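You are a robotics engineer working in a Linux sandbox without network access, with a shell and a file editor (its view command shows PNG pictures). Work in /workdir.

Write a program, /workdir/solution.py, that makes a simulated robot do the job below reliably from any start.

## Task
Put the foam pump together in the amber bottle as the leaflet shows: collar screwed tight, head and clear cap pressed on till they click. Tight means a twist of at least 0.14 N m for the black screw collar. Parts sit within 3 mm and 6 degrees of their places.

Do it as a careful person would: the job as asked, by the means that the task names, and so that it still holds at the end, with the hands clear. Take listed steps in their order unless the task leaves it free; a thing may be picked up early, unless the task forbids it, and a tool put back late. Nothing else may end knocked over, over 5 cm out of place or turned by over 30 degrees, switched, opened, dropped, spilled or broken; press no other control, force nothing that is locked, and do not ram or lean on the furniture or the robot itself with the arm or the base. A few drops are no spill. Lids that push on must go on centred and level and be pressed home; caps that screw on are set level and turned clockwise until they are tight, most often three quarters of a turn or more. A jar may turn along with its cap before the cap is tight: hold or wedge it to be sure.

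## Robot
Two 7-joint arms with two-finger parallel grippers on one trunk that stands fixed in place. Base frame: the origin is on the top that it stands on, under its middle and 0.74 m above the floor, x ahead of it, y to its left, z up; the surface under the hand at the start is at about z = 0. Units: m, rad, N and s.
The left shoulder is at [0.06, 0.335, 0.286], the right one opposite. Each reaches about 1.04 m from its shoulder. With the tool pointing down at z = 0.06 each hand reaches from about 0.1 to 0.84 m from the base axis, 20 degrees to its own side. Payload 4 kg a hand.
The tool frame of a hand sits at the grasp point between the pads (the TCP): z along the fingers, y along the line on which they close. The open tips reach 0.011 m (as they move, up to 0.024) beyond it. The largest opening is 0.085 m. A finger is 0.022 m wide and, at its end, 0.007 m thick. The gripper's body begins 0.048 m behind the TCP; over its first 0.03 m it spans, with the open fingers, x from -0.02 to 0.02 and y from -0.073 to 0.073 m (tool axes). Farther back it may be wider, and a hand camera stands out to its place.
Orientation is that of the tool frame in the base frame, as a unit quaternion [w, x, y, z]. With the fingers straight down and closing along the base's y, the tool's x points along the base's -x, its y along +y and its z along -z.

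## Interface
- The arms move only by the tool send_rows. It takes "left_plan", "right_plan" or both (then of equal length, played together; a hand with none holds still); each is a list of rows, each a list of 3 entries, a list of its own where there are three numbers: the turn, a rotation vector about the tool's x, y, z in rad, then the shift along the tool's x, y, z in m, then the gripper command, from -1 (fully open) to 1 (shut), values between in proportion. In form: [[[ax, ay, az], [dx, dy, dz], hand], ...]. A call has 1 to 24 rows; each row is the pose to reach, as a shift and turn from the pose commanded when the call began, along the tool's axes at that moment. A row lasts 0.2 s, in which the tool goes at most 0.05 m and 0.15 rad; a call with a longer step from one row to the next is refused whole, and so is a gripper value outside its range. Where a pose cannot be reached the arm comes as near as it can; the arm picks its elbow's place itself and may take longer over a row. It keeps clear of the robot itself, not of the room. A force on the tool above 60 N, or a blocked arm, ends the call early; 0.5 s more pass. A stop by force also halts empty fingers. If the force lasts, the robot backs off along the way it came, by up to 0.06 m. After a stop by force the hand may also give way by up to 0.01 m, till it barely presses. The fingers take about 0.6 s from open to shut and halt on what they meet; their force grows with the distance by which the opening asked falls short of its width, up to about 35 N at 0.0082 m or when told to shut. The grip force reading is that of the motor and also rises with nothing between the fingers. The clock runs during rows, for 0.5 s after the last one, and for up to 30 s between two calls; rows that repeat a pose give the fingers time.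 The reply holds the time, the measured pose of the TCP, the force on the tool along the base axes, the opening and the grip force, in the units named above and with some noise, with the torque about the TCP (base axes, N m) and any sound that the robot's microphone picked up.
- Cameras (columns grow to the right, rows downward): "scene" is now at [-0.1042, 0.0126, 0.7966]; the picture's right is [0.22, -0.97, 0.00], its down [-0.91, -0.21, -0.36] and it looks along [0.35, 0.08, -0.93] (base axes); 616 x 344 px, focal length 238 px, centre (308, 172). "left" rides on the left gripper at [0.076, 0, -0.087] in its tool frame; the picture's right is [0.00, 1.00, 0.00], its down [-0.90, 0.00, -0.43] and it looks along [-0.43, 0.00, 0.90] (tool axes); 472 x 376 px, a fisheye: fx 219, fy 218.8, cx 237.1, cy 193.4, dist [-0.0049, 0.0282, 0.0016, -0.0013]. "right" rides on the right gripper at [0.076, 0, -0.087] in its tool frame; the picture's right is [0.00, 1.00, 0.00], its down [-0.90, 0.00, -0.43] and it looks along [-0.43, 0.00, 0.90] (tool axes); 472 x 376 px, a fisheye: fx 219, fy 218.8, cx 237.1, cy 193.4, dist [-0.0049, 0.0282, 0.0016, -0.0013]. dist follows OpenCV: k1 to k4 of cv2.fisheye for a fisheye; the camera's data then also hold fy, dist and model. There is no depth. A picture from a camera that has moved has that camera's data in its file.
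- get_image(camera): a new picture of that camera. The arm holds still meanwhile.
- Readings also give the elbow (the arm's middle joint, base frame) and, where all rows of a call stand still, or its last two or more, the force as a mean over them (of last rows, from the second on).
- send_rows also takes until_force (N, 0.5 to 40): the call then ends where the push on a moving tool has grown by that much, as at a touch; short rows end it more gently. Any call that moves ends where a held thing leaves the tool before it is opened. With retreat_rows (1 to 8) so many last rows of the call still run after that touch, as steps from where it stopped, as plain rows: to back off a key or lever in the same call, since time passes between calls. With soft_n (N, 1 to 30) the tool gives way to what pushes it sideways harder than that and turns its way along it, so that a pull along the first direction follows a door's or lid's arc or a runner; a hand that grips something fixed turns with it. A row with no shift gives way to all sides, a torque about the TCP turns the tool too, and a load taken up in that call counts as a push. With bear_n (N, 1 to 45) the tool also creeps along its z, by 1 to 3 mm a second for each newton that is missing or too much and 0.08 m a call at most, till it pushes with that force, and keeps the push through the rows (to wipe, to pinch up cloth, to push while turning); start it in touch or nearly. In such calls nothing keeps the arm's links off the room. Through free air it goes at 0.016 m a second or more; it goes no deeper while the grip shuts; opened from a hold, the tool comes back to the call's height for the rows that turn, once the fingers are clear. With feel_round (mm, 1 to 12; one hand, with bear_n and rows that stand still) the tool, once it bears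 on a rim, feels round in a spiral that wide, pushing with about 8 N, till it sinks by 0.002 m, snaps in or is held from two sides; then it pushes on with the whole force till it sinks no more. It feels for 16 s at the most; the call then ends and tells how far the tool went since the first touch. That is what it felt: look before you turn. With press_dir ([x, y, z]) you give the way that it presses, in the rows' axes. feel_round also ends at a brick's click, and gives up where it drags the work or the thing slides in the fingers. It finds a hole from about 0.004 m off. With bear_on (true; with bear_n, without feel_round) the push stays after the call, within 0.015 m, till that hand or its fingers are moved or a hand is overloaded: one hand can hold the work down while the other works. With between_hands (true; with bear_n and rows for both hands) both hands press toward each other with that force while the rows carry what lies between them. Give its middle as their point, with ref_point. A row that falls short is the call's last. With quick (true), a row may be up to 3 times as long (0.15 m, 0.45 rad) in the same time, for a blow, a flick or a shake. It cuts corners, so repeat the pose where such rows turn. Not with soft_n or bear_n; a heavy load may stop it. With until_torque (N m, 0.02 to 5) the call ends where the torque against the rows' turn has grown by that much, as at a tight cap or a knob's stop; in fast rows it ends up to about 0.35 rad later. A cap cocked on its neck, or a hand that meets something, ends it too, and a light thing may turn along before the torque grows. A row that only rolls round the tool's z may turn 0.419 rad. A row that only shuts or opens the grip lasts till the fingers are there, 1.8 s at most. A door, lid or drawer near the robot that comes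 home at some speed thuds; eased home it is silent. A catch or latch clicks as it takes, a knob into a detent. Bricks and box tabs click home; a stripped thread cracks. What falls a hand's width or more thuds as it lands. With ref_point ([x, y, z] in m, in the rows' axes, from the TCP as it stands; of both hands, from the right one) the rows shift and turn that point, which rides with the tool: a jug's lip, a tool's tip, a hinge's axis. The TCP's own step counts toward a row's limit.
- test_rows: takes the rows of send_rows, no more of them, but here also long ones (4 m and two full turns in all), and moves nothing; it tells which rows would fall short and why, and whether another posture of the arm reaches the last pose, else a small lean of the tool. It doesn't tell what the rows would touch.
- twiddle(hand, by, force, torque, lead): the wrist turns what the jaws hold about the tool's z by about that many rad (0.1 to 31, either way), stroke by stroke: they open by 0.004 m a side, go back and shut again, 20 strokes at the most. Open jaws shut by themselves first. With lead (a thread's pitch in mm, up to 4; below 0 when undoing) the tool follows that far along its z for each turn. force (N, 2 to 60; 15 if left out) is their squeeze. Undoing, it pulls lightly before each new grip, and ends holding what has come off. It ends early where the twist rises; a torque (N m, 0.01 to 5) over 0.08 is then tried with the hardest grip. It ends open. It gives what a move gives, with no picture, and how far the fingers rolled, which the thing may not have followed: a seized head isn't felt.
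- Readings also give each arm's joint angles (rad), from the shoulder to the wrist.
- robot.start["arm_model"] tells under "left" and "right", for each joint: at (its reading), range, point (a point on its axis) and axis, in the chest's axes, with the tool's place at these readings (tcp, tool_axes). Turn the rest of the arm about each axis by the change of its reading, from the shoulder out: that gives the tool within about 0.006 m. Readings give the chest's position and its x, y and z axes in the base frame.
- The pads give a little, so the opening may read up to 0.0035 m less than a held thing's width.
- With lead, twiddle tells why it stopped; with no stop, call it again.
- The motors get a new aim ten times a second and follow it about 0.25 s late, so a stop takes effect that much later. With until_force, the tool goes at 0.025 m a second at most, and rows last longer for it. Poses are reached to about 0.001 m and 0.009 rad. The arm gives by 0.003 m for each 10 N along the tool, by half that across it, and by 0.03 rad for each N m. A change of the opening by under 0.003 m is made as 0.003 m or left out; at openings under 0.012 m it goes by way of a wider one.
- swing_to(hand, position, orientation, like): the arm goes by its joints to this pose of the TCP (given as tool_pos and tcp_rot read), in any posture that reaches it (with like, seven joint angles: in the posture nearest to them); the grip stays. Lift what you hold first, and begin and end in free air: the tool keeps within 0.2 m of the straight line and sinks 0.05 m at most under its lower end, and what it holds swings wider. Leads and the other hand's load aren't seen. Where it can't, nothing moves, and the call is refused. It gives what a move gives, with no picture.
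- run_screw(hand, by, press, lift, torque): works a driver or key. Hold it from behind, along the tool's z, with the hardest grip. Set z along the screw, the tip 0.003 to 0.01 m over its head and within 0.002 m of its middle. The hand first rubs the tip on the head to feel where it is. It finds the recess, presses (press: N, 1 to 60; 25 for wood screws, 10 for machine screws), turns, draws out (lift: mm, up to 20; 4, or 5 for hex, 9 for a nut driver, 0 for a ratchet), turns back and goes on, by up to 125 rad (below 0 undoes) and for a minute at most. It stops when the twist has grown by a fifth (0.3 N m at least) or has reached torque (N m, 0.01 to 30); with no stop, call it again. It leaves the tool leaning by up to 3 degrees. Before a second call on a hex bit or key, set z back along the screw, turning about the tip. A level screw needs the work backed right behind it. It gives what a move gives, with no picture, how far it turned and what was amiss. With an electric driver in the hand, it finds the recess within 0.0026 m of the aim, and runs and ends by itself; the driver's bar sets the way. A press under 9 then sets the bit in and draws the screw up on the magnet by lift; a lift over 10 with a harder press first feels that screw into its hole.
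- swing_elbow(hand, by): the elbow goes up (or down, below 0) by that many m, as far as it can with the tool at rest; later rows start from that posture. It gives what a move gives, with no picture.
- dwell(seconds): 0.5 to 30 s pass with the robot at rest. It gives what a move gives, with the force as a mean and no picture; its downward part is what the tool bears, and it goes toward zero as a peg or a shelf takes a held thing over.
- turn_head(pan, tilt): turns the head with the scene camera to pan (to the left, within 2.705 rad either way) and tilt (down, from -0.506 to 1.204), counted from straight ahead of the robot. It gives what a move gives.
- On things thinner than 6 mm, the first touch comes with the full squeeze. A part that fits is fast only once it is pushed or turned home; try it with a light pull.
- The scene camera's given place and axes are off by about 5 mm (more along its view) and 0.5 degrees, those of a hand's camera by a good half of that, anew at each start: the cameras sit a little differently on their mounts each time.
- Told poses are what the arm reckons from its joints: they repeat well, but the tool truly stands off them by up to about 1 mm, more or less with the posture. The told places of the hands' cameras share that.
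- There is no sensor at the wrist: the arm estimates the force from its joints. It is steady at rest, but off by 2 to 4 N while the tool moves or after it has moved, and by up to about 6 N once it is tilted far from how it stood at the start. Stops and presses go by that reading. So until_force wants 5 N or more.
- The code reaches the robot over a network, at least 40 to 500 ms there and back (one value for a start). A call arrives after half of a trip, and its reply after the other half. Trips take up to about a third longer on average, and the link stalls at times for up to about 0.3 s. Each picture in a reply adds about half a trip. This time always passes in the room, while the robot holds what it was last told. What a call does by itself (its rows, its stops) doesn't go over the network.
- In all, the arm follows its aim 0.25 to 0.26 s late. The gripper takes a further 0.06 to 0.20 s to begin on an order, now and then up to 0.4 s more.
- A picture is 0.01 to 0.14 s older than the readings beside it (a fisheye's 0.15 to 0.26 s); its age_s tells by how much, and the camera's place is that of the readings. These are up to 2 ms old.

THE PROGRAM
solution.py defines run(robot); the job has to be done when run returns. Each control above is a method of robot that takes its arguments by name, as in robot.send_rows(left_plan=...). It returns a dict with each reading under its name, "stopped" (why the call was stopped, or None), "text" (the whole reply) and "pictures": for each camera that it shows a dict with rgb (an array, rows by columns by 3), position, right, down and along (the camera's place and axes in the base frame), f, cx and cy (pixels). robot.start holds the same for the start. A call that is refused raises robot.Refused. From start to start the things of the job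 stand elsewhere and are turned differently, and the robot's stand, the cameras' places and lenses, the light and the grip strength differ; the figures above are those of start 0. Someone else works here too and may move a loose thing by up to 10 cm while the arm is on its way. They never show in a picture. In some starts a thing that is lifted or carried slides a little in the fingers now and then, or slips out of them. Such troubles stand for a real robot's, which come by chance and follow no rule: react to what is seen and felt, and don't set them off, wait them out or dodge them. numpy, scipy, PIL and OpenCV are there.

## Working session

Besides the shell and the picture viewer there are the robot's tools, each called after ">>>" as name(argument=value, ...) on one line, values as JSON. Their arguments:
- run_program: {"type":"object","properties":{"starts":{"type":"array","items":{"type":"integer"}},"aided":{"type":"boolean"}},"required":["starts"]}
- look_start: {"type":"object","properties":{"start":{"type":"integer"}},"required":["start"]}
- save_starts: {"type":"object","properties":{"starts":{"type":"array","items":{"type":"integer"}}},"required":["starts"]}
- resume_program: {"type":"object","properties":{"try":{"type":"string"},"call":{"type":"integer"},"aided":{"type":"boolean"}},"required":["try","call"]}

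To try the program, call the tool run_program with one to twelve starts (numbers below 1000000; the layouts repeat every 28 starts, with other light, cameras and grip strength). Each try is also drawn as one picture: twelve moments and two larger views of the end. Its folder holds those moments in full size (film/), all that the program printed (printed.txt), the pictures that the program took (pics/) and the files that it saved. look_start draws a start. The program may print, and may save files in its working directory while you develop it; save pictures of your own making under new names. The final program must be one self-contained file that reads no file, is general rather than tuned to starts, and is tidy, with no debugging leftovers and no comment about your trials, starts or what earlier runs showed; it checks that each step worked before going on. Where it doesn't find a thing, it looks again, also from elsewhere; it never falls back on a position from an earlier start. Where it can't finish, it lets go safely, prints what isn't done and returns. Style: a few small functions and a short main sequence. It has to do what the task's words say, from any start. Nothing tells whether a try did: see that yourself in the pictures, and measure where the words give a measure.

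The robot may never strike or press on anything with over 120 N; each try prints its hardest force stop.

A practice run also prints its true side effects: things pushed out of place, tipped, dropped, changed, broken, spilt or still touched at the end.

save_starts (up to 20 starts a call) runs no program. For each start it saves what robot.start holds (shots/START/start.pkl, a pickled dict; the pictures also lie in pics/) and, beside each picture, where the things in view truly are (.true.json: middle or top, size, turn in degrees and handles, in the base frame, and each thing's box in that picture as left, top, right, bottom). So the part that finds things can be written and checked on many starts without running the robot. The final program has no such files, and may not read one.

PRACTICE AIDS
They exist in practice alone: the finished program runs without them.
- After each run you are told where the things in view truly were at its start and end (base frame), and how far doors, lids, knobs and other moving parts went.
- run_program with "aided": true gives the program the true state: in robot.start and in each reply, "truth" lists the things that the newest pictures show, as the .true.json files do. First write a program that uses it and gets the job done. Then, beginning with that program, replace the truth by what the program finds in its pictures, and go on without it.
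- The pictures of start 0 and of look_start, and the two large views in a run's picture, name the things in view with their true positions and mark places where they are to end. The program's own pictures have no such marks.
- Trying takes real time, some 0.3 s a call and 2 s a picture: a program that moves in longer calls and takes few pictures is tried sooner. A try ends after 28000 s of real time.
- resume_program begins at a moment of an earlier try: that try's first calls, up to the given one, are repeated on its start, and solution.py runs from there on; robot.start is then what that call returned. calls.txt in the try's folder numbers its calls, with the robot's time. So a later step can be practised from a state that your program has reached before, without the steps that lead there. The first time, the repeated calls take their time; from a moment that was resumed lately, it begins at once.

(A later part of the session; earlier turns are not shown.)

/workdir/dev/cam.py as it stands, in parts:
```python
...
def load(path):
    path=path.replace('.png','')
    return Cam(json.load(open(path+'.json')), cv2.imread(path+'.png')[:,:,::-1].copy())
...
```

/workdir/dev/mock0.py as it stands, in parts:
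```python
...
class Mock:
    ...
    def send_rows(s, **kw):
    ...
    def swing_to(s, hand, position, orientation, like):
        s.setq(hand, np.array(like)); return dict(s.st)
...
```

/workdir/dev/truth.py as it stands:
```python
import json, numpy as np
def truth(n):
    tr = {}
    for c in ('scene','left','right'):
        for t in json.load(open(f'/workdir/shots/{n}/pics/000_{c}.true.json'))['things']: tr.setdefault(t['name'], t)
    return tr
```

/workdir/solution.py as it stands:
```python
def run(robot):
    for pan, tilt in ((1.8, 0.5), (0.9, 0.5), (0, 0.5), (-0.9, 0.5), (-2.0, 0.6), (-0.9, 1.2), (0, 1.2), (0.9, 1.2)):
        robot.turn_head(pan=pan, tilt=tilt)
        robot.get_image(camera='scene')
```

View /tmp/m.png

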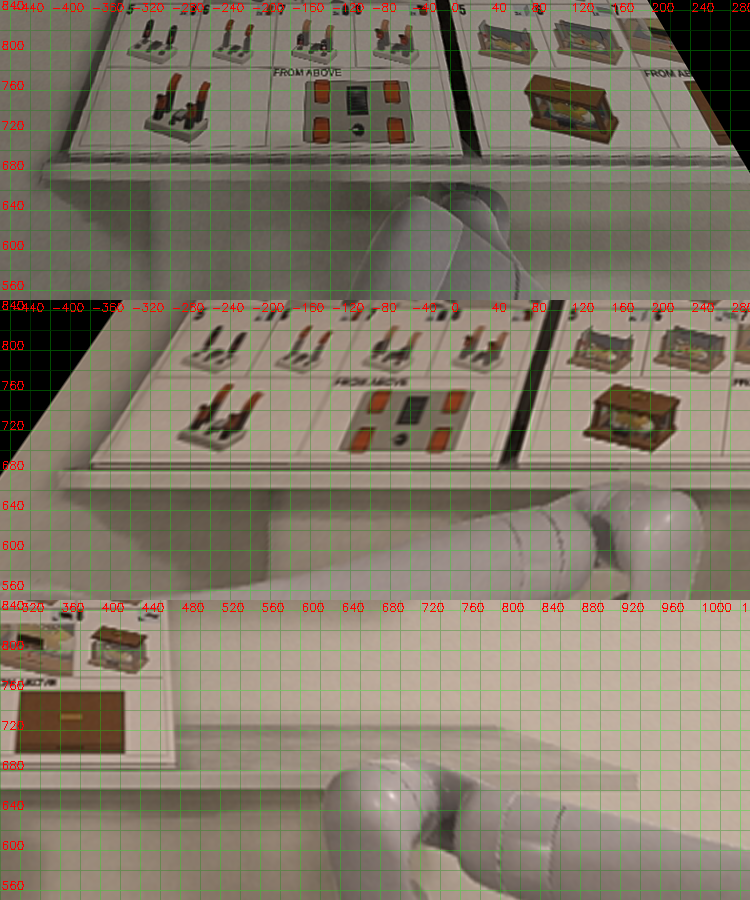

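```bash
mkdir -p /workdir/src && cd /workdir
cat > src/a_geom.py <<'E'
"""Put the foam pump together in the amber bottle.

Every part is found in the pictures by fitting its shape, taken with a grasp that both its present
place and the bottle allow, felt into its seat and checked there before the next one is fetched.
"""
import itertools
from dataclasses import dataclass

import cv2
import numpy as np
from scipy.sparse.csgraph import dijkstra
from scipy.spatial.transform import Rotation

MM = 0.001
X, Y, Z = np.eye(3)
TOOL_DOWN = np.diag([-1.0, 1, -1, 1])
inv, norm = np.linalg.inv, np.linalg.norm
random = np.random.default_rng(0)


class Trouble(Exception):
    """A step did not go as planned."""


# ---------------------------------------------------------------- poses and solids

def unit(v):
    return v / norm(v, axis=-1, keepdims=True)


def around(count):
    return np.arange(count) * 2 * np.pi / count


def heading(angle):
    return np.stack([np.cos(angle), np.sin(angle), 0 * angle], -1)


def pose(position=(0, 0, 0), axes=np.eye(3)):
    out = np.zeros(np.broadcast_shapes(np.shape(position)[:-1], np.shape(axes)[:-2]) + (4, 4))
    out[..., :3, :3], out[..., :3, 3], out[..., 3, 3] = axes, position, 1
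    return out


def spin(axis, angle):
    cross, angle = np.cross(np.eye(3), axis), np.asarray(angle, float)[..., None, None]
    return np.eye(3) + np.sin(angle) * cross + (1 - np.cos(angle)) * (cross @ cross)


def turn(axis, angle):
    return pose(axes=spin(axis, angle))


def lifted(frame, height):
    return pose(np.multiply.outer(height, Z)) @ frame


def carry(frame, points):
    """Points, or balls (x, y, z, radius), taken out of a frame or of a stack of frames."""
    xyz = points[:, :3] @ np.swapaxes(frame[..., :3, :3], -1, -2) + frame[..., None, :3, 3]
    return np.concatenate([xyz, np.broadcast_to(points[:, 3:], xyz.shape[:-1] + (points.shape[1] - 3,))], -1)


def rod(start, end, radius):
    along = np.subtract(end, start, dtype=float)
    side = unit(np.cross(along, X if abs(along[0]) < 0.9 * norm(along) else Y))
    axes = np.column_stack([np.cross(side, unit(along)), side, unit(along)])
    return pose(start + along / 2, axes), np.array([radius, np.inf, norm(along) / 2])


def block(frame, size):
    return frame, np.array(size) / 2


def lathed(*sections, at=(0, 0)):
    """Rods on one upright axis from (bottom, top, diameter) in millimetres."""
    return [rod(MM * np.r_[at, low], MM * np.r_[at, high], MM * width / 2) for low, high, width in sections]


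def moved(frame, solids):
    return [(frame @ own, half) for own, half in solids]


def distance(points, solids):
    """Signed distance from each point to the nearest of the solids."""
    flat, best = points.reshape(-1, 3).T, np.ones(points.shape[:-1]).ravel()
    for frame, half in solids:
        d = np.abs(frame[:3, :3].T @ (flat - frame[:3, 3:]))
        d = np.array([np.hypot(d[0], d[1]) - half[0], d[2] - half[2]]) if np.isinf(half[1]) else d - half[:, None]
        best = np.minimum(best, np.sqrt((np.maximum(d, 0) ** 2).sum(0)) + np.minimum(d.max(0), 0))
    return best.reshape(points.shape[:-1])


def gap(balls, solids):
    return (distance(balls[..., :3], solids) - balls[..., 3]).min(-1)


def apart(balls, others):
    a, b = balls[..., :3], others[..., :3]
    square = (a * a).sum(-1)[..., None] + (b * b).sum(-1)[..., None, :] - 2 * a @ np.swapaxes(b, -1, -2)
    return (np.sqrt(np.abs(square)) - balls[..., 3:] - others[..., None, :, 3]).min((-1, -2))


def nearby(solids, point, reach):
    return [solid for solid in solids if distance(point, [solid]) < reach]


def balls_of(solids):
    """A chain of balls along each rod, wide enough to cover it."""
    chains = [carry(frame, np.array([[0, 0, z, half[0]] for z in np.linspace(-half[2], half[2], 2 + int(half[2] / 0.01))]))
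              for frame, half in solids]
    return np.vstack(chains + [np.zeros((0, 4))])

E
cat > src/b_arm.py <<'E'

# ---------------------------------------------------------------- the robot

OPEN = 0.085
CAMERA_PLACE = np.array([0.076, 0, -0.087])
TABLE = [block(pose([0, 0, -0.5]), [4, 4, 1])]
MAST = [rod([0, 0, 0], [0, 0, 0.09], 0.052), block(pose([-0.02, 0, 0.095]), [0.19, 0.058, 0.03]),
        rod([-0.02, 0, 0.1], [-0.16, 0, 0.75], 0.028), rod([-0.12, 0, 0.68], [-0.12, 0, 0.92], 0.1)]
ARM_BASES = [rod([0.06, y, 0], [0.06, y, 0.24], 0.05) for y in (-0.335, 0.335)]


def tip_reach(width):
    """How far the finger tips stand beyond the tool point at this opening."""
    return np.sqrt(0.057 ** 2 - (width / 2 - 0.005) ** 2) - 0.0325


def hand_balls(width):
    tip, face, share = tip_reach(width), width / 2, width / OPEN
    root, knuckle = np.array([face + 0.021, tip - 0.052]), np.array([0.051 + 0.012 * share, -0.068 - 0.02 * share])
    side = [(x, face + 0.007, tip - z, 0.007) for x in (-0.005, 0.005) for z in (0.012, 0.022, 0.032)]
    side += [(x, face + 0.0035, tip - 0.0035, 0.004) for x in (-0.008, 0.008)]
    side += [(x, face + 0.012, tip - 0.045, 0.012) for x in (-0.006, 0.006)]
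    side += [(x, *(root + s * (knuckle - root)), 0.013) for x in (-0.007, 0.007) for s in (0, 0.5, 1)]
    side += [(0, 0.017, -0.08, 0.031), (0.058, 0.026, -0.158, 0.027)]
    body = [(0, 0, -z, 0.041) for z in (0.12, 0.16, 0.2)] + [(0.082, 0, -0.103, 0.022), (-0.042, 0, -0.107, 0.025)]
    return np.vstack([side, np.multiply(side, [1, -1, 1, 1]), body])


def hand_points(width):
    """The hand's balls together with the sharp borders of its pads."""
    tip, face = tip_reach(width), width / 2
    pad = [(x, face + y, tip, 0) for x in np.linspace(-0.011, 0.011, 5) for y in (0, 0.007)]
    pad += [(x, face, tip - z, 0) for x in (-0.011, 0.011) for z in np.linspace(0.004, 0.028, 7)]
    return np.vstack([hand_balls(width), pad, np.multiply(pad, [1, -1, 1, 1])])


class Chain:
    """Kinematics of one arm, for many postures at once."""

    def __init__(self, start, side):
        model = start["arm_model"][side]
        frame, self.points, self.axes = pose(start["chest position"]), [], []
        for point, axis, angle in zip(np.array(model["point"]), unit(np.array(model["axis"])), model["at"]):
            self.points.append(carry(frame, point[None])[0])
            self.axes.append(frame[:3, :3] @ axis)
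            frame = frame @ pose(point) @ turn(axis, -angle) @ pose(-point)
        self.tool = frame @ pose(model["tcp"], Rotation.from_matrix(np.transpose(model["tool_axes"])).as_matrix())
        self.low, self.high = np.transpose(model["range"])

    def forward(self, q):
        """Tool poses, joint places and joint axes."""
        axes, origin, joints, pivots = np.eye(3)[None], np.zeros((len(q), 3)), [], []
        for point, axis, angle in zip(self.points, self.axes, q.T):
            joints.append(axes @ point + origin)
            axes = axes @ spin(axis, angle)
            pivots.append(axes @ axis)
            origin = joints[-1] - axes @ point
        return pose(origin, axes) @ self.tool, np.stack(joints, 1), np.stack(pivots, 1)

    def follow(self, q, target):
        """Bring each posture to the tool pose; also tell which of them get there."""
        for _ in range(5):
            tool, joints, pivots = self.forward(q)
            twist = Rotation.from_matrix(target[:3, :3] @ np.swapaxes(tool[:, :3, :3], 1, 2)).as_rotvec()
            miss = np.hstack([target[:3, 3] - tool[:, :3, 3], 0.3 * twist])
            if np.abs(miss).max() < 1e-4:
                break
            rates = np.concatenate([np.cross(pivots, tool[:, None, :3, 3] - joints), 0.3 * pivots], 2)
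            step = rates @ np.linalg.solve(np.swapaxes(rates, 1, 2) @ rates + 1e-5 * np.eye(6), miss[..., None])
            q = q + np.clip(step[..., 0], -0.4, 0.4)
        return q, norm(miss, axis=1) < 5e-4

    def slack(self, q):
        return np.minimum(q - self.low, self.high - q).min(-1)

    def postures(self, target):
        """Postures that put the tool at the pose, with the elbow swung out in steps."""
        shoulder = self.points[1]
        upper, fore, hand = np.diff([shoulder[2], self.points[3][2], self.points[5][2], self.tool[2, 3]])
        wrist = target[:3, 3] - hand * target[:3, 2] - shoulder
        cosine = (wrist @ wrist - upper ** 2 - fore ** 2) / (2 * upper * fore)
        if not -0.86 < cosine < 0.99:
            return np.zeros((0, 7))
        bend, line = np.arccos(cosine), unit(wrist)
        lean = np.arctan2(fore * np.sin(bend), upper + fore * cosine)
        hinge = spin(line, np.linspace(-1.75, 1.75, 15)) @ unit(np.cross(Z, line))
        along = np.cos(lean) * line + np.sin(lean) * np.cross(line, hinge)
        first = np.stack([np.cross(hinge, along), hinge, along], 2)
        last = np.swapaxes(first @ spin(Y, bend), 1, 2) @ target[:3, :3] @ self.tool[:3, :3].T
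        ends = [(e, e * [1, -1, 1] + [np.pi, 0, np.pi]) for e in map(euler_angles, (first, last))]
        q = np.vstack([np.column_stack([a, np.full(len(a), bend), b]) for a, b in itertools.product(*ends)])
        q, there = self.follow(q * np.sign(np.sum(self.axes, 1)), target)
        q = (q + np.pi) % (2 * np.pi) - np.pi
        return q[there & (self.slack(q) > 0.03)]


def euler_angles(axes):
    """Turns about z, y and z that give these axes."""
    return np.column_stack([np.arctan2(axes[:, 1, 2], axes[:, 0, 2]), np.arccos(np.clip(axes[:, 2, 2], -1, 1)),
                            np.arctan2(axes[:, 2, 1], -axes[:, 2, 0])])


def link_balls(tool, joints):
    links = [(joints[:, 1], joints[:, 3], np.linspace(0, 1, 7), 0.06), (joints[:, 3], joints[:, 5], np.linspace(0.17, 1, 6), 0.052),
             (joints[:, 5], tool[:, :3, 3], (0.12, 0.24), 0.046)]
    return np.stack([np.column_stack([a + s * (b - a), np.full(len(a), radius)]) for a, b, steps, radius in links for s in steps], 1)


def route(start, goal, clearance):
    """Postures to pass between two postures, by a road map whose roads are checked as they are needed."""
    ends = np.array([start, goal])
    room = clearance(ends) - 0.002

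    def free(q):
        return clearance(q) >= np.minimum(0.02, (room + 0.04 * norm(q[:, None, :6] - ends[:, :6], axis=2)).min(1))

    def passable(a, b):
        return all(free(np.linspace(a, b, 2 + int(np.abs(b - a).max() / step))).all() for step in (0.3, 0.04))

    if passable(start, goal):
        return [goal]
    for spread in (0.4, 0.7, 1.0):
        share = np.clip(random.uniform(-0.3, 1.3, (500, 1)), 0, 1)
        nodes = start + share * (goal - start) + spread * random.uniform(0.2, 1, (500, 1)) * random.standard_normal((500, 7))
        nodes = np.vstack([ends, nodes[free(nodes)][:200]])
        lengths, good = norm(nodes[:, None] - nodes, axis=2) ** 1.2 + 0.3, set()
        for _ in range(200):
            before, path = dijkstra(lengths, indices=1, return_predecessors=True)[1], [0]
            while path[-1] > 1 or len(path) == 1:
                path.append(before[path[-1]])
            if path[-1] < 0:
                break
            for a, b in set(zip(path, path[1:])) - good:
                if passable(nodes[a], nodes[b]):
                    good.add((a, b))
                else:
                    lengths[a, b] = lengths[b, a] = 0
            if good >= set(zip(path, path[1:])):
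                return list(nodes[path[1:]])
    return None


class Arm:
    """One arm: its readings, the pose it was last told and its basic moves."""

    def __init__(self, robot, side):
        self.robot, self.side, self.chain = robot, side, Chain(robot.start, side)
        self.load, self.opening, self.sounds = [], OPEN, ""
        self.camera_shift = np.zeros(3)
        self.read(robot.start)

    def read(self, reply, aim=None):
        self.q = np.array(reply[self.side + "_joint angles"])
        axes = Rotation.from_quat(np.roll(reply[self.side + "_tcp_rot"], -1)).as_matrix()
        self.tool = pose(reply[self.side + "_tool_pos"], axes)
        self.width, self.force = reply[self.side + "_grip_width"], np.array(reply[self.side + "_contact_force"])
        self.aim = self.tool if aim is None else aim
        self.reply = reply

    def balls(self):
        tool, joints, _ = self.chain.forward(self.q[None])
        return np.vstack([link_balls(tool, joints)[0], carry(self.tool, self.hand())])

    def hand(self):
        return np.vstack([hand_balls(self.width), balls_of(self.load)])

    def clearance(self, q, solids, other, hand):
        """Least distance in each posture to the things, the other arm and the robot's own body."""
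        tool, joints, _ = self.chain.forward(q)
        links, hands = link_balls(tool, joints), carry(tool, hand)
        outer = np.concatenate([links[:, 7:], hands], 1)
        body = np.min([gap(outer, MAST + ARM_BASES), gap(links[:, :7], MAST), apart(outer[:, 4:], links[:, :3]),
                       apart(np.concatenate([links[:, :7], outer], 1), other)], 0)
        room = np.min([gap(links, solids) - 0.005, gap(hands, solids), body - 0.005], 0)
        return np.where(self.chain.slack(q) > 0.02, room, -1)

    def swing(self, q):
        """Go by the joints, in halves where the tool would stray far from the straight line."""
        tools = self.chain.forward(np.linspace(self.q, q, 15))[0]
        line = tools[:, :3, 3]
        if norm(line - np.linspace(line[0], line[-1], 15), axis=1).max() > 0.1 or line[:, 2].min() < line[[0, -1], 2].min() - 0.03:
            self.swing((self.q + q) / 2)
            return self.swing(q)
        quaternion = np.roll(Rotation.from_matrix(tools[-1, :3, :3]).as_quat(), 1)
        try:
            reply = self.robot.swing_to(hand=self.side, position=line[-1].tolist(), orientation=quaternion.tolist(), like=q.tolist())
        except self.robot.Refused as refusal:
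            raise Trouble(f"the {self.side} arm refused a swing: {refusal}")
        self.read(reply, None if reply["stopped"] else tools[-1])
        if reply["stopped"]:
            raise Trouble(f"the {self.side} arm was stopped: {reply['stopped']}")

    def move(self, target, step=0.02, touch=None):
        """Go straight to a pose; with touch, only until the push has grown by so much. Tell whether it got there."""
        start, change = self.aim, inv(self.aim) @ target
        twist, way = Rotation.from_matrix(change[:3, :3]).as_rotvec(), change[:3, 3]
        count = int(np.clip(max(norm(way) / step, norm(twist) / 0.1) + 1, 1, 24))
        grip = float(np.clip(1 - 2 * self.opening / OPEN, -1, 1))
        rows = [[(twist * s).tolist(), (way * s).tolist(), grip] for s in np.arange(1, count + 1) / count]
        reply = self.robot.send_rows(**{self.side + "_plan": rows}, **({"until_force": touch} if touch else {}))
        self.read(reply, target)
        if reply["stopped"]:
            share = np.clip((inv(start) @ self.tool)[:3, 3] @ way / (way @ way + 1e-12), 0, 1)
            self.aim = start @ pose(share * way, Rotation.from_rotvec(share * twist).as_matrix())
        if norm(self.aim[:3, 3] - self.tool[:3, 3]) > (0.02 if touch else 0.004):
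            self.aim = self.tool
        return self.aim is target

    def grip(self, opening):
        self.opening = float(np.clip(opening, 0, OPEN))
        self.move(self.aim)

E
cat > src/c_parts.py <<'E'

# ---------------------------------------------------------------- the things of the job

@dataclass(eq=False)
class Thing:
    """Shape and handling data; a thing's frame is at its foot, with z up as it sits in the bottle."""
    name: str
    solids: list
    colour: str
    seat: float = 0.0         # height of its foot when it rests in its place
    zone: tuple = (0, 0)      # stretch of its axis that may be gripped
    width: float = 0.0        # its width between the pads there
    drop: float = 0.0         # how far above its seat it may be let go
    wall: float = 0.0         # distance of the grasp from its axis, for a ring taken by its wall

    @property
    def height(self):
        return max(frame[2, 3] + half[2] for frame, half in self.solids if frame[2, 2] > 0.5)


SPOUT = rod([0, 0, 0.024], [0.019, 0, 0.024], 0.004)
BOTTLE = Thing("amber bottle", lathed((0, 88, 56), (88, 113, 41), (112, 113, 36)), "amber", 0, (0.02, 0.08), 0.056)
SEAL = Thing("neck seal", lathed((0, 6, 34), (6, 9, 40), (8, 9, 28.5)), "red", 0.107, (0.006, 0.009), 0.010, wall=0.0146)
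BARREL = Thing("pump barrel", lathed((0, 53, 6), (53, 81, 16), (81, 118, 28), (106, 109.5, 39), (117, 118, 23)), "white",
               0.010, (0.106, 0.1095), 0.039, 0.012)
SPRING = Thing("pump spring", lathed((0, 52, 10)), "steel", 0.066, (0.02, 0.052), 0.010, 0.03)
PISTON = Thing("teal piston", lathed((0, 14, 22), (14, 52, 13.8), (51, 52, 10.5)), "teal", 0.108, (0.014, 0.052), 0.0138)
COLLAR = Thing("black screw collar", lathed((0, 27, 47.5), (27, 33, 43), (33, 37, 24), (36, 37, 15)), "black",
               0.1075, (0.004, 0.027), 0.047)
GAUZE = Thing("yellow gauze insert", lathed((0, 20, 9)), "yellow", 0.150, (0, 0.02), 0.009, 0.003)
HEAD = Thing("white pump head", lathed((0, 14, 20), (14, 30, 24)) + [SPOUT], "white", 0.150, (0.014, 0.03), 0.024)
CAP = Thing("clear dust cap", lathed((0, 53, 47)), "clear", 0.128, (0.02, 0.053), 0.047)
PARTS = [SEAL, BARREL, SPRING, PISTON, COLLAR, GAUZE, HEAD, CAP]

STATIONS = {SEAL: (-105, -40, 21), SPRING: (-35, -40, 9), GAUZE: (35, -40, 21), HEAD: (105, -40, 9),
            PISTON: (-105, 40, 9), COLLAR: (-35, 40, 9), CAP: (35, 40, 9), BARREL: (105, 40, 13)}
PEGS = {SEAL: [(9, 21, 35), (21, 26.5, 26)], SPRING: [(9, 27, 20)], GAUZE: [(9, 31, 19)], HEAD: [(9, 19, 12)],
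        PISTON: [(9, 19, 10)], COLLAR: [(9, 17, 30)], CAP: [(9, 17, 30)], BARREL: [(9, 93, 36)]}
BOARD = Thing("pump drying board", [block(pose([0, 0, 0.0045]), [0.28, 0.15, 0.009])]
              + [solid for part, peg in PEGS.items() for solid in lathed(*peg, at=STATIONS[part][:2])], "wood")
CARD = pose([0, -0.0965, 0]) @ turn(X, np.radians(-27))
LEAFLET = Thing("leaflet", [block(CARD @ pose([0, 0.001, 0.1485]), [0.42, 0.002, 0.297])], "paper")
EASEL = [block(CARD @ pose([0, 0.06, 0.1485]), [0.43, 0.13, 0.305])]

E
cat > src/e_plan.py <<'E'

# ---------------------------------------------------------------- planning grasps

@dataclass
class Grasp:
    tool: np.ndarray          # the tool's pose in the part's frame
    opening: float
    cost: float


def pad_hold(part, tools):
    """How deep the gripped stretch lies within the pads, and over what length, for tool poses in the part's frame."""
    heights = np.linspace(*part.zone, 15)
    x, _, z = np.moveaxis(carry(inv(tools), np.outer(heights, Z)), -1, 0)
    back = tip_reach(part.width) - z
    depth = np.min([0.011 - np.abs(x), back, 0.037 - back], 0)
    return depth.max(-1), (depth > 0).mean(-1) * np.ptp(heights)


def release_height(part, tools, below):
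    """How far above its seat the part has to be let go for the fingers to clear what is below."""
    fingers = np.vstack([hand_points(part.width), hand_points(part.width + 0.008)])
    heights = np.r_[np.arange(0, part.drop + MM / 2, MM), np.inf]
    clear = [gap(carry(lifted(tools, part.seat + h), fingers), below) > (-MM if part.wall else 1.5 * MM) for h in heights[:-1]]
    return heights[np.argmax(clear + [np.full(np.shape(clear[0]), True)], 0)]


def holds(part, tilt):
    """Tool poses at this tilt from the part's axis that hold it well, and what each lacks of a perfect hold."""
    frame = turn(Y, -tilt) @ TOOL_DOWN @ pose([0, 0, 0.01 - tip_reach(part.width)])
    heights = [part.zone[0] + 0.0102] if part.wall else np.arange(part.zone[0] - 0.006, part.zone[1] + 0.008, 0.002)
    backs = np.arange(0, 0.011, 0.002) * np.sign(np.sin(tilt)) if abs(np.sin(tilt)) > 0.1 else [0]
    tools = pose([(-back, part.wall, height) for back in backs for height in heights]) @ frame
    depth, length = pad_hold(part, tools)
    lack = 2 * np.maximum(0, 1 - depth / 0.008) + np.maximum(0, 1 - length / min(0.014, np.ptp(part.zone)))
    good = (depth > 0.0025) & (length > min(0.005, 0.8 * np.ptp(part.zone)))
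    return tools[good], lack[good]


def grasps(part, place, solids, below=None):
    """Grasps of a part where it lies, cheapest first; with below, only such as can also put it into the bottle."""
    solids = nearby(solids + MAST + ARM_BASES, place[:3, 3], 0.4)
    own = [] if part.wall else moved(place, part.solids)
    wider = [(frame, half) for frame, half in own if half[0] > part.width / 2 + MM or abs(frame[:3, 2] @ place[:3, 2]) < 0.5]
    found = []
    for tilt in [0] if part.wall else np.radians(np.arange(-165, 181, 15)):
        tools, lack = holds(part, tilt)
        if below is not None and len(tools):
            lack = lack + 30 * release_height(part, tools, below)
        tools, lack = tools[lack < np.inf], lack[lack < np.inf]
        for azimuth in azimuths(place) if len(tools) else []:
            options = turn(Z, azimuth) @ tools
            axes = (place @ options[0])[:3, :3]
            if axes[2, 2] > 0.01 or abs(axes[2, 1]) > 0.4:
                continue
            awkward = 0.8 * (1 + axes[2, 2]) + 0.25 * abs(tilt) + 1.5 * max(0, -axes[2, 0]) + 2 * abs(axes[2, 1])
            grasp = best_option(part, place, options, lack + awkward, solids, own, wider)
            found += [grasp] if grasp else []
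    return sorted(found, key=lambda grasp: grasp.cost)


def azimuths(place):
    """Turns about a part's axis, beginning with one that keeps the closing line level."""
    return np.arctan2(place[2, 1], place[2, 0]) + around(24)


def approach(tool):
    return pose(0.05 * unit(Z - tool[..., :3, 2])) @ tool


def best_option(part, place, options, costs, solids, own, wider):
    """The cheapest of some like tool poses, counting also how narrowly the hand gets there."""
    tools = place @ options
    shut = gap(carry(tools, hand_points(part.width)), solids + wider)
    fits = shut > (0.5 if part.wall else 1.2) * MM
    if not fits.any():
        return None
    order = np.flatnonzero(fits)[np.argsort(costs[fits] + 100 * np.maximum(0, 0.005 - shut[fits]))][:5]
    best = None
    for play in (0.005,) if part.wall else (0.009, 0.006, 0.004):
        way = np.linspace(tools[order], approach(tools[order]), 5)
        room = np.minimum(gap(carry(way, hand_points(part.width + 2 * play)), solids + own).min(0), shut[order])
        total = costs[order] + 100 * np.maximum(0, 0.005 - room) + 20 * (0.015 - np.minimum(room, 0.015)) + 40 * (0.009 - play)
        for i in np.flatnonzero(room > (0.5 if part.wall else 1.2) * MM):
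            if best is None or total[i] < best.cost:
                best = Grasp(options[order[i]], part.width + 2 * play, total[i])
    return best

E
cat > dev/build.sh <<'E'
#!/bin/bash
# usage: dev/build.sh [extra files appended]
cd /workdir && cat src/[a-z]_*.py "$@" > solution.py
E
chmod +x dev/build.sh
```

```text
(no output)
```

```bash
cd /workdir && cat > src/f_bench.py <<'E'

# ---------------------------------------------------------------- the two arms in the room

def best_of(options, count):
    """The cheapest of the first few options that exist; an option begins with its cost."""
    return min(itertools.islice(filter(None, options), count), key=lambda option: option[0], default=None)


class Bench:
    """The arms, what is known of the room and the things, and moves that keep clear of them."""

    def __init__(self, robot):
        self.robot, self.arms = robot, [Arm(robot, "left"), Arm(robot, "right")]
        self.room, self.table = list(TABLE), None
        self.places, self.built, self.parking = {}, [], {}

    def other(self, arm):
        return self.arms[arm is self.arms[0]]

    def stack(self):
        """The bottle and the parts put in so far, in the bottle's frame."""
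        return BOTTLE.solids + [solid for part in self.built for solid in moved(pose(part.seat * Z), part.solids)]

    def solids(self, *without):
        shapes = {BOTTLE: self.stack(), LEAFLET: EASEL}
        return self.room + [solid for thing, place in self.places.items() if thing not in without
                            for solid in moved(place, shapes.get(thing, thing.solids))]

    def reach(self, arm, tools, solids, other=None):
        """Cost and posture for the first of some tool poses, such that the rest follow from it by short moves."""
        first = q = arm.chain.postures(tools[0])
        if not len(first):
            return None
        other = self.parked_balls(self.other(arm)) if other is None else other
        bulk, room, slack = hand_balls(0.05), np.ones(len(q)), np.ones(len(q))
        for tool in tools:
            q, there = arm.chain.follow(q, tool)
            room = np.minimum(room, np.where(there, arm.clearance(q, solids, other, bulk[bulk[:, 3] > 0.02]), -1))
            slack = np.minimum(slack, arm.chain.slack(q))
            good = (room > 0.003) & (slack > 0.04)
            first, q, room, slack = first[good], q[good], room[good], slack[good]
            if not len(q):
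                return None
        travel = norm((first - arm.q) * [1, 1.3, 1, 1, 0.8, 1, 0.3], axis=1)
        cost = 0.12 * travel + 25 * np.maximum(0, 0.04 - room) + 3 * np.maximum(0, 0.3 - slack)
        return cost.min(), first[cost.argmin()]

    def go(self, arm, q):
        solids, other, hand = self.solids(), self.other(arm).balls(), arm.hand()
        path = route(arm.q, q, lambda postures: arm.clearance(postures, solids, other, hand))
        if path is None:
            raise Trouble(f"no free way for the {arm.side} arm")
        for posture in path:
            arm.swing(posture)

    def choose_parking(self, arm, work):
        """A roomy posture beside the arm's own base, away from the work."""
        tools = [pose(arm.chain.points[0] * [1, 1, 0] + 0.33 * heading(angle) + height * Z) @ turn(Z, angle) @ TOOL_DOWN
                 for angle in around(16) for height in (0.2, 0.33)]
        q = np.vstack([arm.chain.postures(tool) for tool in tools])
        hand = hand_balls(OPEN)
        room = arm.clearance(q, self.solids(), self.other(arm).balls(), hand)
        tool, joints, _ = arm.chain.forward(q)
        away = gap(np.concatenate([link_balls(tool, joints)[:, 3:], carry(tool, hand)], 1), [rod(work, work + 0.7 * Z, 0)])
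        self.parking[arm] = q[np.argmax(np.minimum(away, 0.5) + 10 * np.minimum(room, 0.04) - 0.03 * norm(q - arm.q, axis=1))]

    def parked_balls(self, arm):
        tool, joints, _ = arm.chain.forward(self.parking[arm][None])
        return np.vstack([link_balls(tool, joints)[0], carry(tool[0], hand_balls(OPEN))])

    def park(self, arm):
        if np.abs(arm.q - self.parking[arm]).max() > 0.2:
            self.go(arm, self.parking[arm])

    def send(self, arm, q):
        """Bring one arm to a posture with the other out of its way."""
        self.park(self.other(arm))
        self.go(arm, q)

    def viewpoints(self, arm, point, span, leans=(0, 0.3, 0.6)):
        """Postures from which the hand's camera sees a point from about that far away, past the fingers."""
        solids, hand = self.solids(), arm.hand()
        for lean in leans:
            frames = [turn(Z, side) @ turn(Y, lean) @ turn(Z, roll) @ TOOL_DOWN for side in around(8 if lean else 1) for roll in around(6)]
            for frame in random.permutation(frames):
                tool = pose(point) @ frame @ pose(-span * unit(np.array([-0.1, 0, 1])) - CAMERA_PLACE)
                found = gap(carry(tool, hand), solids + MAST + ARM_BASES) > 0.02 and self.reach(arm, [tool], solids)
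                yield found and (found[0] + lean, found[1], arm)

    def plan_pick(self, arm, part, grasp):
        tool = self.places[part] @ grasp.tool
        return self.reach(arm, [approach(tool), tool, lifted(tool, self.lift(part))], self.solids(part))

    def lift(self, part):
        """How far a part has to rise to come free of what it stands on or in."""
        balls, heights = carry(self.places[part], balls_of(part.solids)), np.arange(0.04, 0.14, 0.01)
        free = gap(carry(pose(np.outer(heights, Z)), balls), self.solids(part)) > 0.005
        return heights[np.argmax(free)]

    def plan_put(self, arm, part, held, count=24):
        """Cost, posture and the part's pose at its seat; held is the tool's pose in the part's frame."""
        solids, hand = self.solids(part, BOTTLE), hand_balls(part.width + 0.008)
        rise = self.hover_height(part)

        def option(yaw):
            seat = lifted(self.places[BOTTLE], part.seat) @ turn(Z, yaw)
            tools = lifted(seat @ held, np.array([rise, 0.0, 0.05]))
            found = gap(carry(tools, hand), solids + MAST + ARM_BASES).min() > 0.008 and self.reach(arm, tools, solids)
            return found and (*found, seat)
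        return best_of(map(option, around(24)[np.arange(24) * 7 % 24]), count)

    def hover_height(self, part):
        """How far above its seat a part is well clear of the bottle and what sticks out of it."""
        return max(frame[2, 3] + half[2] for frame, half in self.stack() if frame[2, 2] > 0.5) + 0.02 - part.seat

    def plan_direct(self, part):
        """Cost, arm, grasp and posture for taking a part so that it can go straight into the bottle."""
        puts = {}

        def option(grasp, arm):
            pick, key = self.plan_pick(arm, part, grasp), (arm, *np.round(grasp.tool[2, :3], 2))
            if pick and key not in puts:
                puts[key] = self.plan_put(arm, part, grasp.tool, 3)
            return pick and puts[key] and (grasp.cost + pick[0] + puts[key][0], arm, grasp, pick[1])
        choices = grasps(part, self.places[part], self.solids(part), self.stack())
        return best_of(itertools.starmap(option, itertools.product(choices, self.arms)), 8)

    def free_spots(self, part):
        """Free places on the table, best first: roomy, near the bottle and not too near an arm's base."""
        grid = np.stack(np.meshgrid(np.arange(0.1, 0.6, 0.025), np.arange(-0.6, 0.5, 0.025), [0.012]), -1).reshape(-1, 3)
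        things = self.solids(part)[1:] + MAST + ARM_BASES
        room = np.minimum(distance(grid[:, None] + np.outer([0, 0.08], Z), things).min(1), -distance(grid, [self.table]))
        spans = np.array([norm((grid - arm.chain.points[0])[:, :2], axis=1) for arm in self.arms])
        cost = 20 * np.maximum(0, 0.11 - room) + norm(grid - self.places[BOTTLE][:3, 3], axis=1)
        cost += 10 * np.maximum(0, np.abs(spans - 0.46) - 0.17).sum(0) + random.uniform(0, 0.1, len(grid))
        order = np.argsort(cost)
        return grid[order[room[order] > 0.05]][:5] * [1, 1, 0]

    def plan_set_down(self, arm, part, held, standing):
        """Cost, posture and the part's pose for setting it on the table, on its foot or else on its side."""
        solids = self.solids(part)
        hand = np.vstack([hand_points(part.width), hand_points(part.width + 0.012)])

        def option(spot, yaw, rest):
            place = pose(spot) @ turn(Z, yaw) @ rest
            tools = lifted(place @ held, np.array([0.05, 0.001]))
            clear = gap(carry(tools, hand), solids + MAST + ARM_BASES).min() > 0.5 * MM
            found = clear and self.reach(arm, tools, solids)
            return found and (*found, place)
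        roll = np.arctan2(held[0, 1], held[1, 1])
        rests = [np.eye(4)] if standing else [lying(part) @ turn(Z, roll + flip) for flip in (0, np.pi)]
        rests = [rest for rest in rests if (rest @ held)[2, 2] < -0.2]
        return best_of(itertools.starmap(option, itertools.product(self.free_spots(part), around(12), rests)), 6)

    def plan_shift(self, part, standing):
        """Cost, arm, grasp and posture for taking a part so that it can be set down in a better way."""
        puts = {}

        def option(grasp, arm):
            pick, key = self.plan_pick(arm, part, grasp), (arm, *np.round(grasp.tool[2], 3))
            if pick and key not in puts:
                puts[key] = self.plan_set_down(arm, part, grasp.tool, standing)
            return pick and puts[key] and (grasp.cost + pick[0] + puts[key][0], arm, grasp, pick[1])
        choices = grasps(part, self.places[part], self.solids(part))
        return best_of(itertools.starmap(option, itertools.product(choices, self.arms)), 4)

E
cat >> src/c_parts.py <<'E'

def lowest(part, axes):
    """Height of a part's lowest point over its frame's origin when it is turned like that."""
    ups = [(axes @ frame[:3, 2:], half) for frame, half in part.solids]
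    return np.min([up[..., 2, 1] - np.abs(up[..., 2, 0]) * half[2] - np.sqrt(np.abs(1 - up[..., 2, 0] ** 2)) * half[0] for up, half in ups], 0)


def lying(part):
    """A part's pose when it rests on its side at the origin with its top toward x."""
    frame = turn(Y, np.radians(part.rest))
    return pose(-frame[:3, 2] * part.height / 2 * [1, 1, 0] - lowest(part, (frame @ turn(Z, np.pi / 2))[:3, :3]) * Z) @ frame

E
python3 - <<'E'
import re
p='/workdir/src/c_parts.py'; s=open(p).read()
s=s.replace("""for a ring taken by its wall
""","""for a ring taken by its wall
    rest: float = 90.0        # tilt of its axis in degrees when it lies on its side
""")
s=s.replace("0.039, 0.012)","0.039, 0.012, rest=81)").replace("(0.014, 0.052), 0.0138)","(0.014, 0.052), 0.0138, rest=96)")
open(p,'w').write(s)
E
cat > dev/aid.py <<'E'

# ---- dev aids
NAMES = {t.name: t for t in PARTS + [BOTTLE, BOARD, LEAFLET]}
def true_pose(t, head=None):
    thing = NAMES[t['name']]; c = np.array(t['centre']); yaw = np.radians(t['yaw']); tilt = np.radians(t['tilt'])
    if thing in (BOARD, LEAFLET, BOTTLE): return pose(c * [1, 1, 0]) @ turn(Z, yaw)
    if t['tilt'] < 3: F = turn(Z, yaw)
    elif t['tilt'] > 170: F = turn(Z, yaw) @ turn(X, np.pi)
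    elif thing is HEAD:
        h = yaw - np.pi / 2 if head is None else head
        F = turn(Z, h) @ turn(Y, tilt) @ turn(Z, np.sign(np.sin(yaw - h)) * np.radians(66))
    else: F = turn(Z, 0. if head is None else head) @ turn(Y, tilt)
    return pose(c) @ F @ pose(-thing.height / 2 * Z)
def true_room(bench, board):
    B = abs(board[1, 0]) < 0.9
    bench.table = block(turn(Z, np.pi / 4) @ pose([0.126, -0.211, 0]) if B else pose([0.336, 0.2, 0]), [0.8, 1.22, 1])
    frame, half = bench.table
    for axis, sign in itertools.product((0, 1), (1, -1)):
        out = frame[:3, axis] * sign; edge = frame[:3, 3] @ out + half[axis]
        if min(edge - b[0][:3, 3] @ out for b in ARM_BASES) > 0.15:
            F = turn(Z, np.arctan2(out[1], out[0]))
            bench.room += [block(F @ pose([edge + 0.5, 0, 0]), [1, 6, 6]), block(F @ pose([edge + 0.3, 0, 1.645]), [1, 6, 2])]
def true_bench(robot, truth, heads={}):
    bench = Bench(robot)
    for t in truth: bench.places[NAMES[t['name']]] = true_pose(t, heads.get(t['name']))
    if BOARD not in bench.places:
        s, g = bench.places[SEAL], bench.places[SPRING]
        bench.places[BOARD] = pose((s @ [0.105, 0.04, 0, 1])[:3] * [1, 1, 0], s[:3, :3])
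    for part in (SEAL, SPRING, GAUZE):
        bench.places.setdefault(part, bench.places[BOARD] @ pose(MM * np.array(STATIONS[part])))
    true_room(bench, bench.places[BOARD])
    work = (bench.places[BOARD][:3, 3] + bench.places[BOTTLE][:3, 3]) / 2
    for arm in bench.arms: bench.choose_parking(arm, work)
    return bench
def said(rep):
    print('   TEXT:', ' | '.join(l for l in rep['text'].split('\n') if not l.startswith(('left_', 'right_', 'chest', 'head'))), {k: v for k, v in rep.items() if not k.startswith(('left_', 'right_', 'chest', 'head', 'text', 'pictures', 'truth', 't', 'stopped'))})
E
cat > dev/plantest.py <<'E'
import sys, pickle, time, json, glob
sys.path.insert(0,'/workdir/dev')
from truth import truth
exec(''.join(open(f).read() for f in sorted(glob.glob('/workdir/src/[a-f]_*.py')))+open('/workdir/dev/aid.py').read())
class R: pass
def mk(n, heads={}):
    r=R(); r.start=pickle.load(open(f'/workdir/shots/{n}/start.pkl','rb'))
    return true_bench(r, truth(n).values(), heads)
def desc(p, part, bench):
    if not p: return 'NONE'
    c,arm,g,q=p; T=bench.places[part]@g.tool
    return '%s c%.1f g%.1f tilt%4.0f vert%3.0f h%3.0f op%2.0f'%(arm.side[0],c,g.cost,np.degrees(np.arctan2(-g.tool[2,0],-g.tool[2,2])),np.degrees(np.arccos(-T[2,2])),1000*(g.tool@[0,0,tip_reach(part.width)-.01,1])[2],1000*(g.opening-part.width)/2)
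if __name__=='__main__':
  for n in map(int,sys.argv[1:]):
    t0=time.time(); b=mk(n)
    print('start',n,[ (np.round(a.chain.forward(b.parking[a][None])[0][0,:3,3],2), np.round(a.clearance(a.q[None],b.solids(),b.other(a).balls(),a.hand()),3)) for a in b.arms], round(time.time()-t0,1))
    for a in b.arms:
        t0=time.time(); so,ot,h=b.solids(),b.other(a).balls(),a.hand()
        path=route(a.q,b.parking[a],lambda q:a.clearance(q,so,ot,h)); print('  park',a.side,path and len(path),round(time.time()-t0,1))
        a.q=b.parking[a]; a.tool=a.chain.forward(a.q[None])[0][0]
    for part in PARTS:
        if part in b.places:
            t0=time.time(); p=b.plan_direct(part); s=desc(p,part,b)
            if not p: s+=' | stand '+desc(b.plan_shift(part,True),part,b)+' | lie '+desc(b.plan_shift(part,False),part,b)
            print('  %-20s'%part.name,s,round(time.time()-t0,1)); del b.places[part]
        b.built.append(part)
E
python3 dev/plantest.py 24 4 10
```

```text
start 24 [(array([0.19, 0.63, 0.2 ]), array([0.028])), (array([ 0.29, -0.56,  0.2 ]), array([0.059]))] 0.4
  park left 2 0.6
  park right 1 0.0
  neck seal            r c3.7 g2.2 tilt  -0 vert  0 h 16 op 5 0.2
  pump barrel          l c1.7 g0.4 tilt  -0 vert  0 h110 op 9 3.0
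  pump spring          r c2.2 g0.9 tilt  -0 vert  0 h 48 op 9 5.2
  teal piston          r c0.7 g0.1 tilt  -0 vert  0 h 34 op 9 3.3
  black screw collar   r c0.8 g0.1 tilt  -0 vert  0 h 22 op 9 2.8
  yellow gauze insert  l c2.0 g1.0 tilt  -0 vert  0 h 22 op 9 2.1
  white pump head      l c4.1 g2.4 tilt  60 vert 30 h 12 op 9 0.7
  clear dust cap       l c1.5 g0.1 tilt  -0 vert  0 h 22 op 9 3.9
start 4 [(array([-0.17,  0.1 ,  0.2 ]), array([-0.017])), (array([-0.24, -0.2 ,  0.2 ]), array([-0.086]))] 0.5
  park left None 0.2
  park right 2 0.4
  neck seal            NONE | stand NONE | lie NONE 0.4
  pump barrel          r c1.5 g0.7 tilt  75 vert  6 h112 op 9 1.4
  pump spring          r c2.9 g1.1 tilt -15 vert 15 h 48 op 9 6.0
  teal piston          r c1.7 g0.2 tilt -15 vert 15 h 36 op 9 3.3
  black screw collar   r c1.7 g0.2 tilt -15 vert 15 h 22 op 9 3.6
  yellow gauze insert  r c3.0 g1.0 tilt  -0 vert  0 h 22 op 9 2.3
  white pump head      NONE | stand NONE | lie r c3.4 g1.6 tilt 120 vert 60 h 14 op 9 8.0
  clear dust cap       r c1.5 g0.2 tilt -15 vert 15 h 30 op 9 4.2
start 10 [(array([-0.17,  0.1 ,  0.2 ]), array([0.015])), (array([-0.24, -0.2 ,  0.2 ]), array([-0.045]))] 0.6
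  park left None 0.6
  park right 1 0.0
  neck seal            l c3.2 g2.2 tilt  -0 vert  0 h 16 op 5 0.3
  pump barrel          r c2.2 g0.5 tilt -15 vert 15 h110 op 9 3.7
  pump spring          l c1.9 g1.1 tilt -15 vert 15 h 48 op 9 5.6
  teal piston          l c0.8 g0.1 tilt  -0 vert  0 h 34 op 9 2.7
  black screw collar   l c1.5 g0.1 tilt  -0 vert  0 h 22 op 9 3.1
  yellow gauze insert  r c3.4 g1.0 tilt  -0 vert  0 h 22 op 9 2.0
  white pump head      NONE | stand NONE | lie r c4.6 g2.8 tilt 120 vert 60 h  8 op 6 6.1
  clear dust cap       l c1.5 g0.2 tilt -15 vert 15 h 30 op 9 4.1
```

```bash
cd /workdir && cat > dev/draw.py <<'E'
def draw(ballsets, solids, out='/tmp/m.png', yaw=0., scale=450):
    F=turn(Z,-yaw); ims=[]
    for (i,j,k) in ((0,1,2),(0,2,1),(1,2,0)):
        im=np.full((760,620,3),255,np.uint8)
        def px(p): return (int(280+scale*p[i]), int((380 if j==1 else 600)-scale*p[j]))
        for fr,h in moved(F,solids):
            h=np.minimum(np.where(np.isinf(h),h[0],h),3)
            cs=carry(fr,np.array(list(itertools.product((-1,1),repeat=3)))*h)
            for a in range(8):
                for b in (1,2,4):
                    if not a&b: cv2.line(im,px(cs[a]),px(cs[a|b]),(0,0,0),1)
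        for n,bs in enumerate(ballsets):
            col=[(255,0,0),(0,0,255),(0,160,0),(200,0,200),(0,150,200),(150,150,0)][n%6]
            for b in carry(F,bs): cv2.circle(im,px(b),int(scale*b[3]),col,1)
        ims.append(im)
    cv2.imwrite(out,np.hstack(ims))
def qballs(arm,q):
    tool,j,_=arm.chain.forward(q[None]); return np.vstack([link_balls(tool,j)[0],carry(tool[0],arm.hand())])
E
cat > /tmp/t.py <<'E'
import sys; sys.argv=['x']
exec(open('/workdir/dev/plantest.py').read()); exec(open('/workdir/dev/draw.py').read())
b=mk(4); L,Rr=b.arms
print(np.round(b.parking[L],2),np.round(b.parking[Rr],2), L.q)
g=grasps(SEAL,b.places[SEAL],b.solids(SEAL),b.stack()); print(len(g))
for x in g[:24]:
    T=b.places[SEAL]@x.tool; q=L.chain.postures(T); h=hand_balls(.05)
    print(round(x.cost,2),np.round(T[:3,3],3),np.round(T[:3,0],2),len(q),L.clearance(q,b.solids(SEAL),b.parked_balls(Rr),h[h[:,3]>.02]).max().round(3) if len(q) else None)
draw([L.balls(),Rr.balls(),b.parked_balls(L),b.parked_balls(Rr)],b.solids()+MAST+ARM_BASES,yaw=np.pi/4)
E
python3 /tmp/t.py
```

```text
[-1.81 -0.42  1.85  2.06 -2.66 -1.02 -0.51] [ 0.4  -1.26 -1.01  2.01 -1.02  1.91 -1.75] [-1.803 -0.419 -1.59   1.96  -0.45   1.208 -2.761]
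19
2.24 [ 0.206 -0.337  0.052] [-0.72  0.69  0.  ] 57 -0.009
2.24 [ 0.203 -0.335  0.052] [-0.87  0.48  0.  ] 57 -0.009
2.24 [ 0.183 -0.341  0.052] [-0.48 -0.87  0.  ] 57 -0.01
2.24 [ 0.182 -0.344  0.052] [-0.24 -0.97  0.  ] 49 -0.011
2.24 [ 0.181 -0.348  0.052] [ 0.02 -1.    0.  ] 51 -0.012
2.24 [ 0.182 -0.352  0.052] [ 0.28 -0.96  0.  ] 53 -0.013
2.24 [ 0.183 -0.356  0.052] [ 0.52 -0.86  0.  ] 48 -0.014
2.24 [ 0.186 -0.359  0.052] [ 0.72 -0.69  0.  ] 57 -0.015
2.24 [ 0.189 -0.361  0.052] [ 0.87 -0.48  0.  ] 57 -0.015
2.24 [ 0.192 -0.362  0.052] [ 0.97 -0.24  0.  ] 57 -0.016
2.24 [ 0.196 -0.363  0.052] [1.   0.02 0.  ] 57 -0.016
2.24 [ 0.2   -0.362  0.052] [0.96 0.28 0.  ] 57 -0.016
2.24 [ 0.204 -0.361  0.052] [0.86 0.52 0.  ] 57 -0.016
2.24 [ 0.207 -0.358  0.052] [0.69 0.72 0.  ] 57 -0.015
2.24 [ 0.209 -0.355  0.052] [0.48 0.87 0.  ] 57 -0.014
2.24 [ 0.21  -0.352  0.052] [0.24 0.97 0.  ] 53 -0.013
2.24 [ 0.211 -0.348  0.052] [-0.02  1.    0.  ] 50 -0.012
2.24 [ 0.21  -0.344  0.052] [-0.28  0.96  0.  ] 54 -0.011
2.24 [ 0.209 -0.34   0.052] [-0.52  0.86  0.  ] 46 -0.01
```

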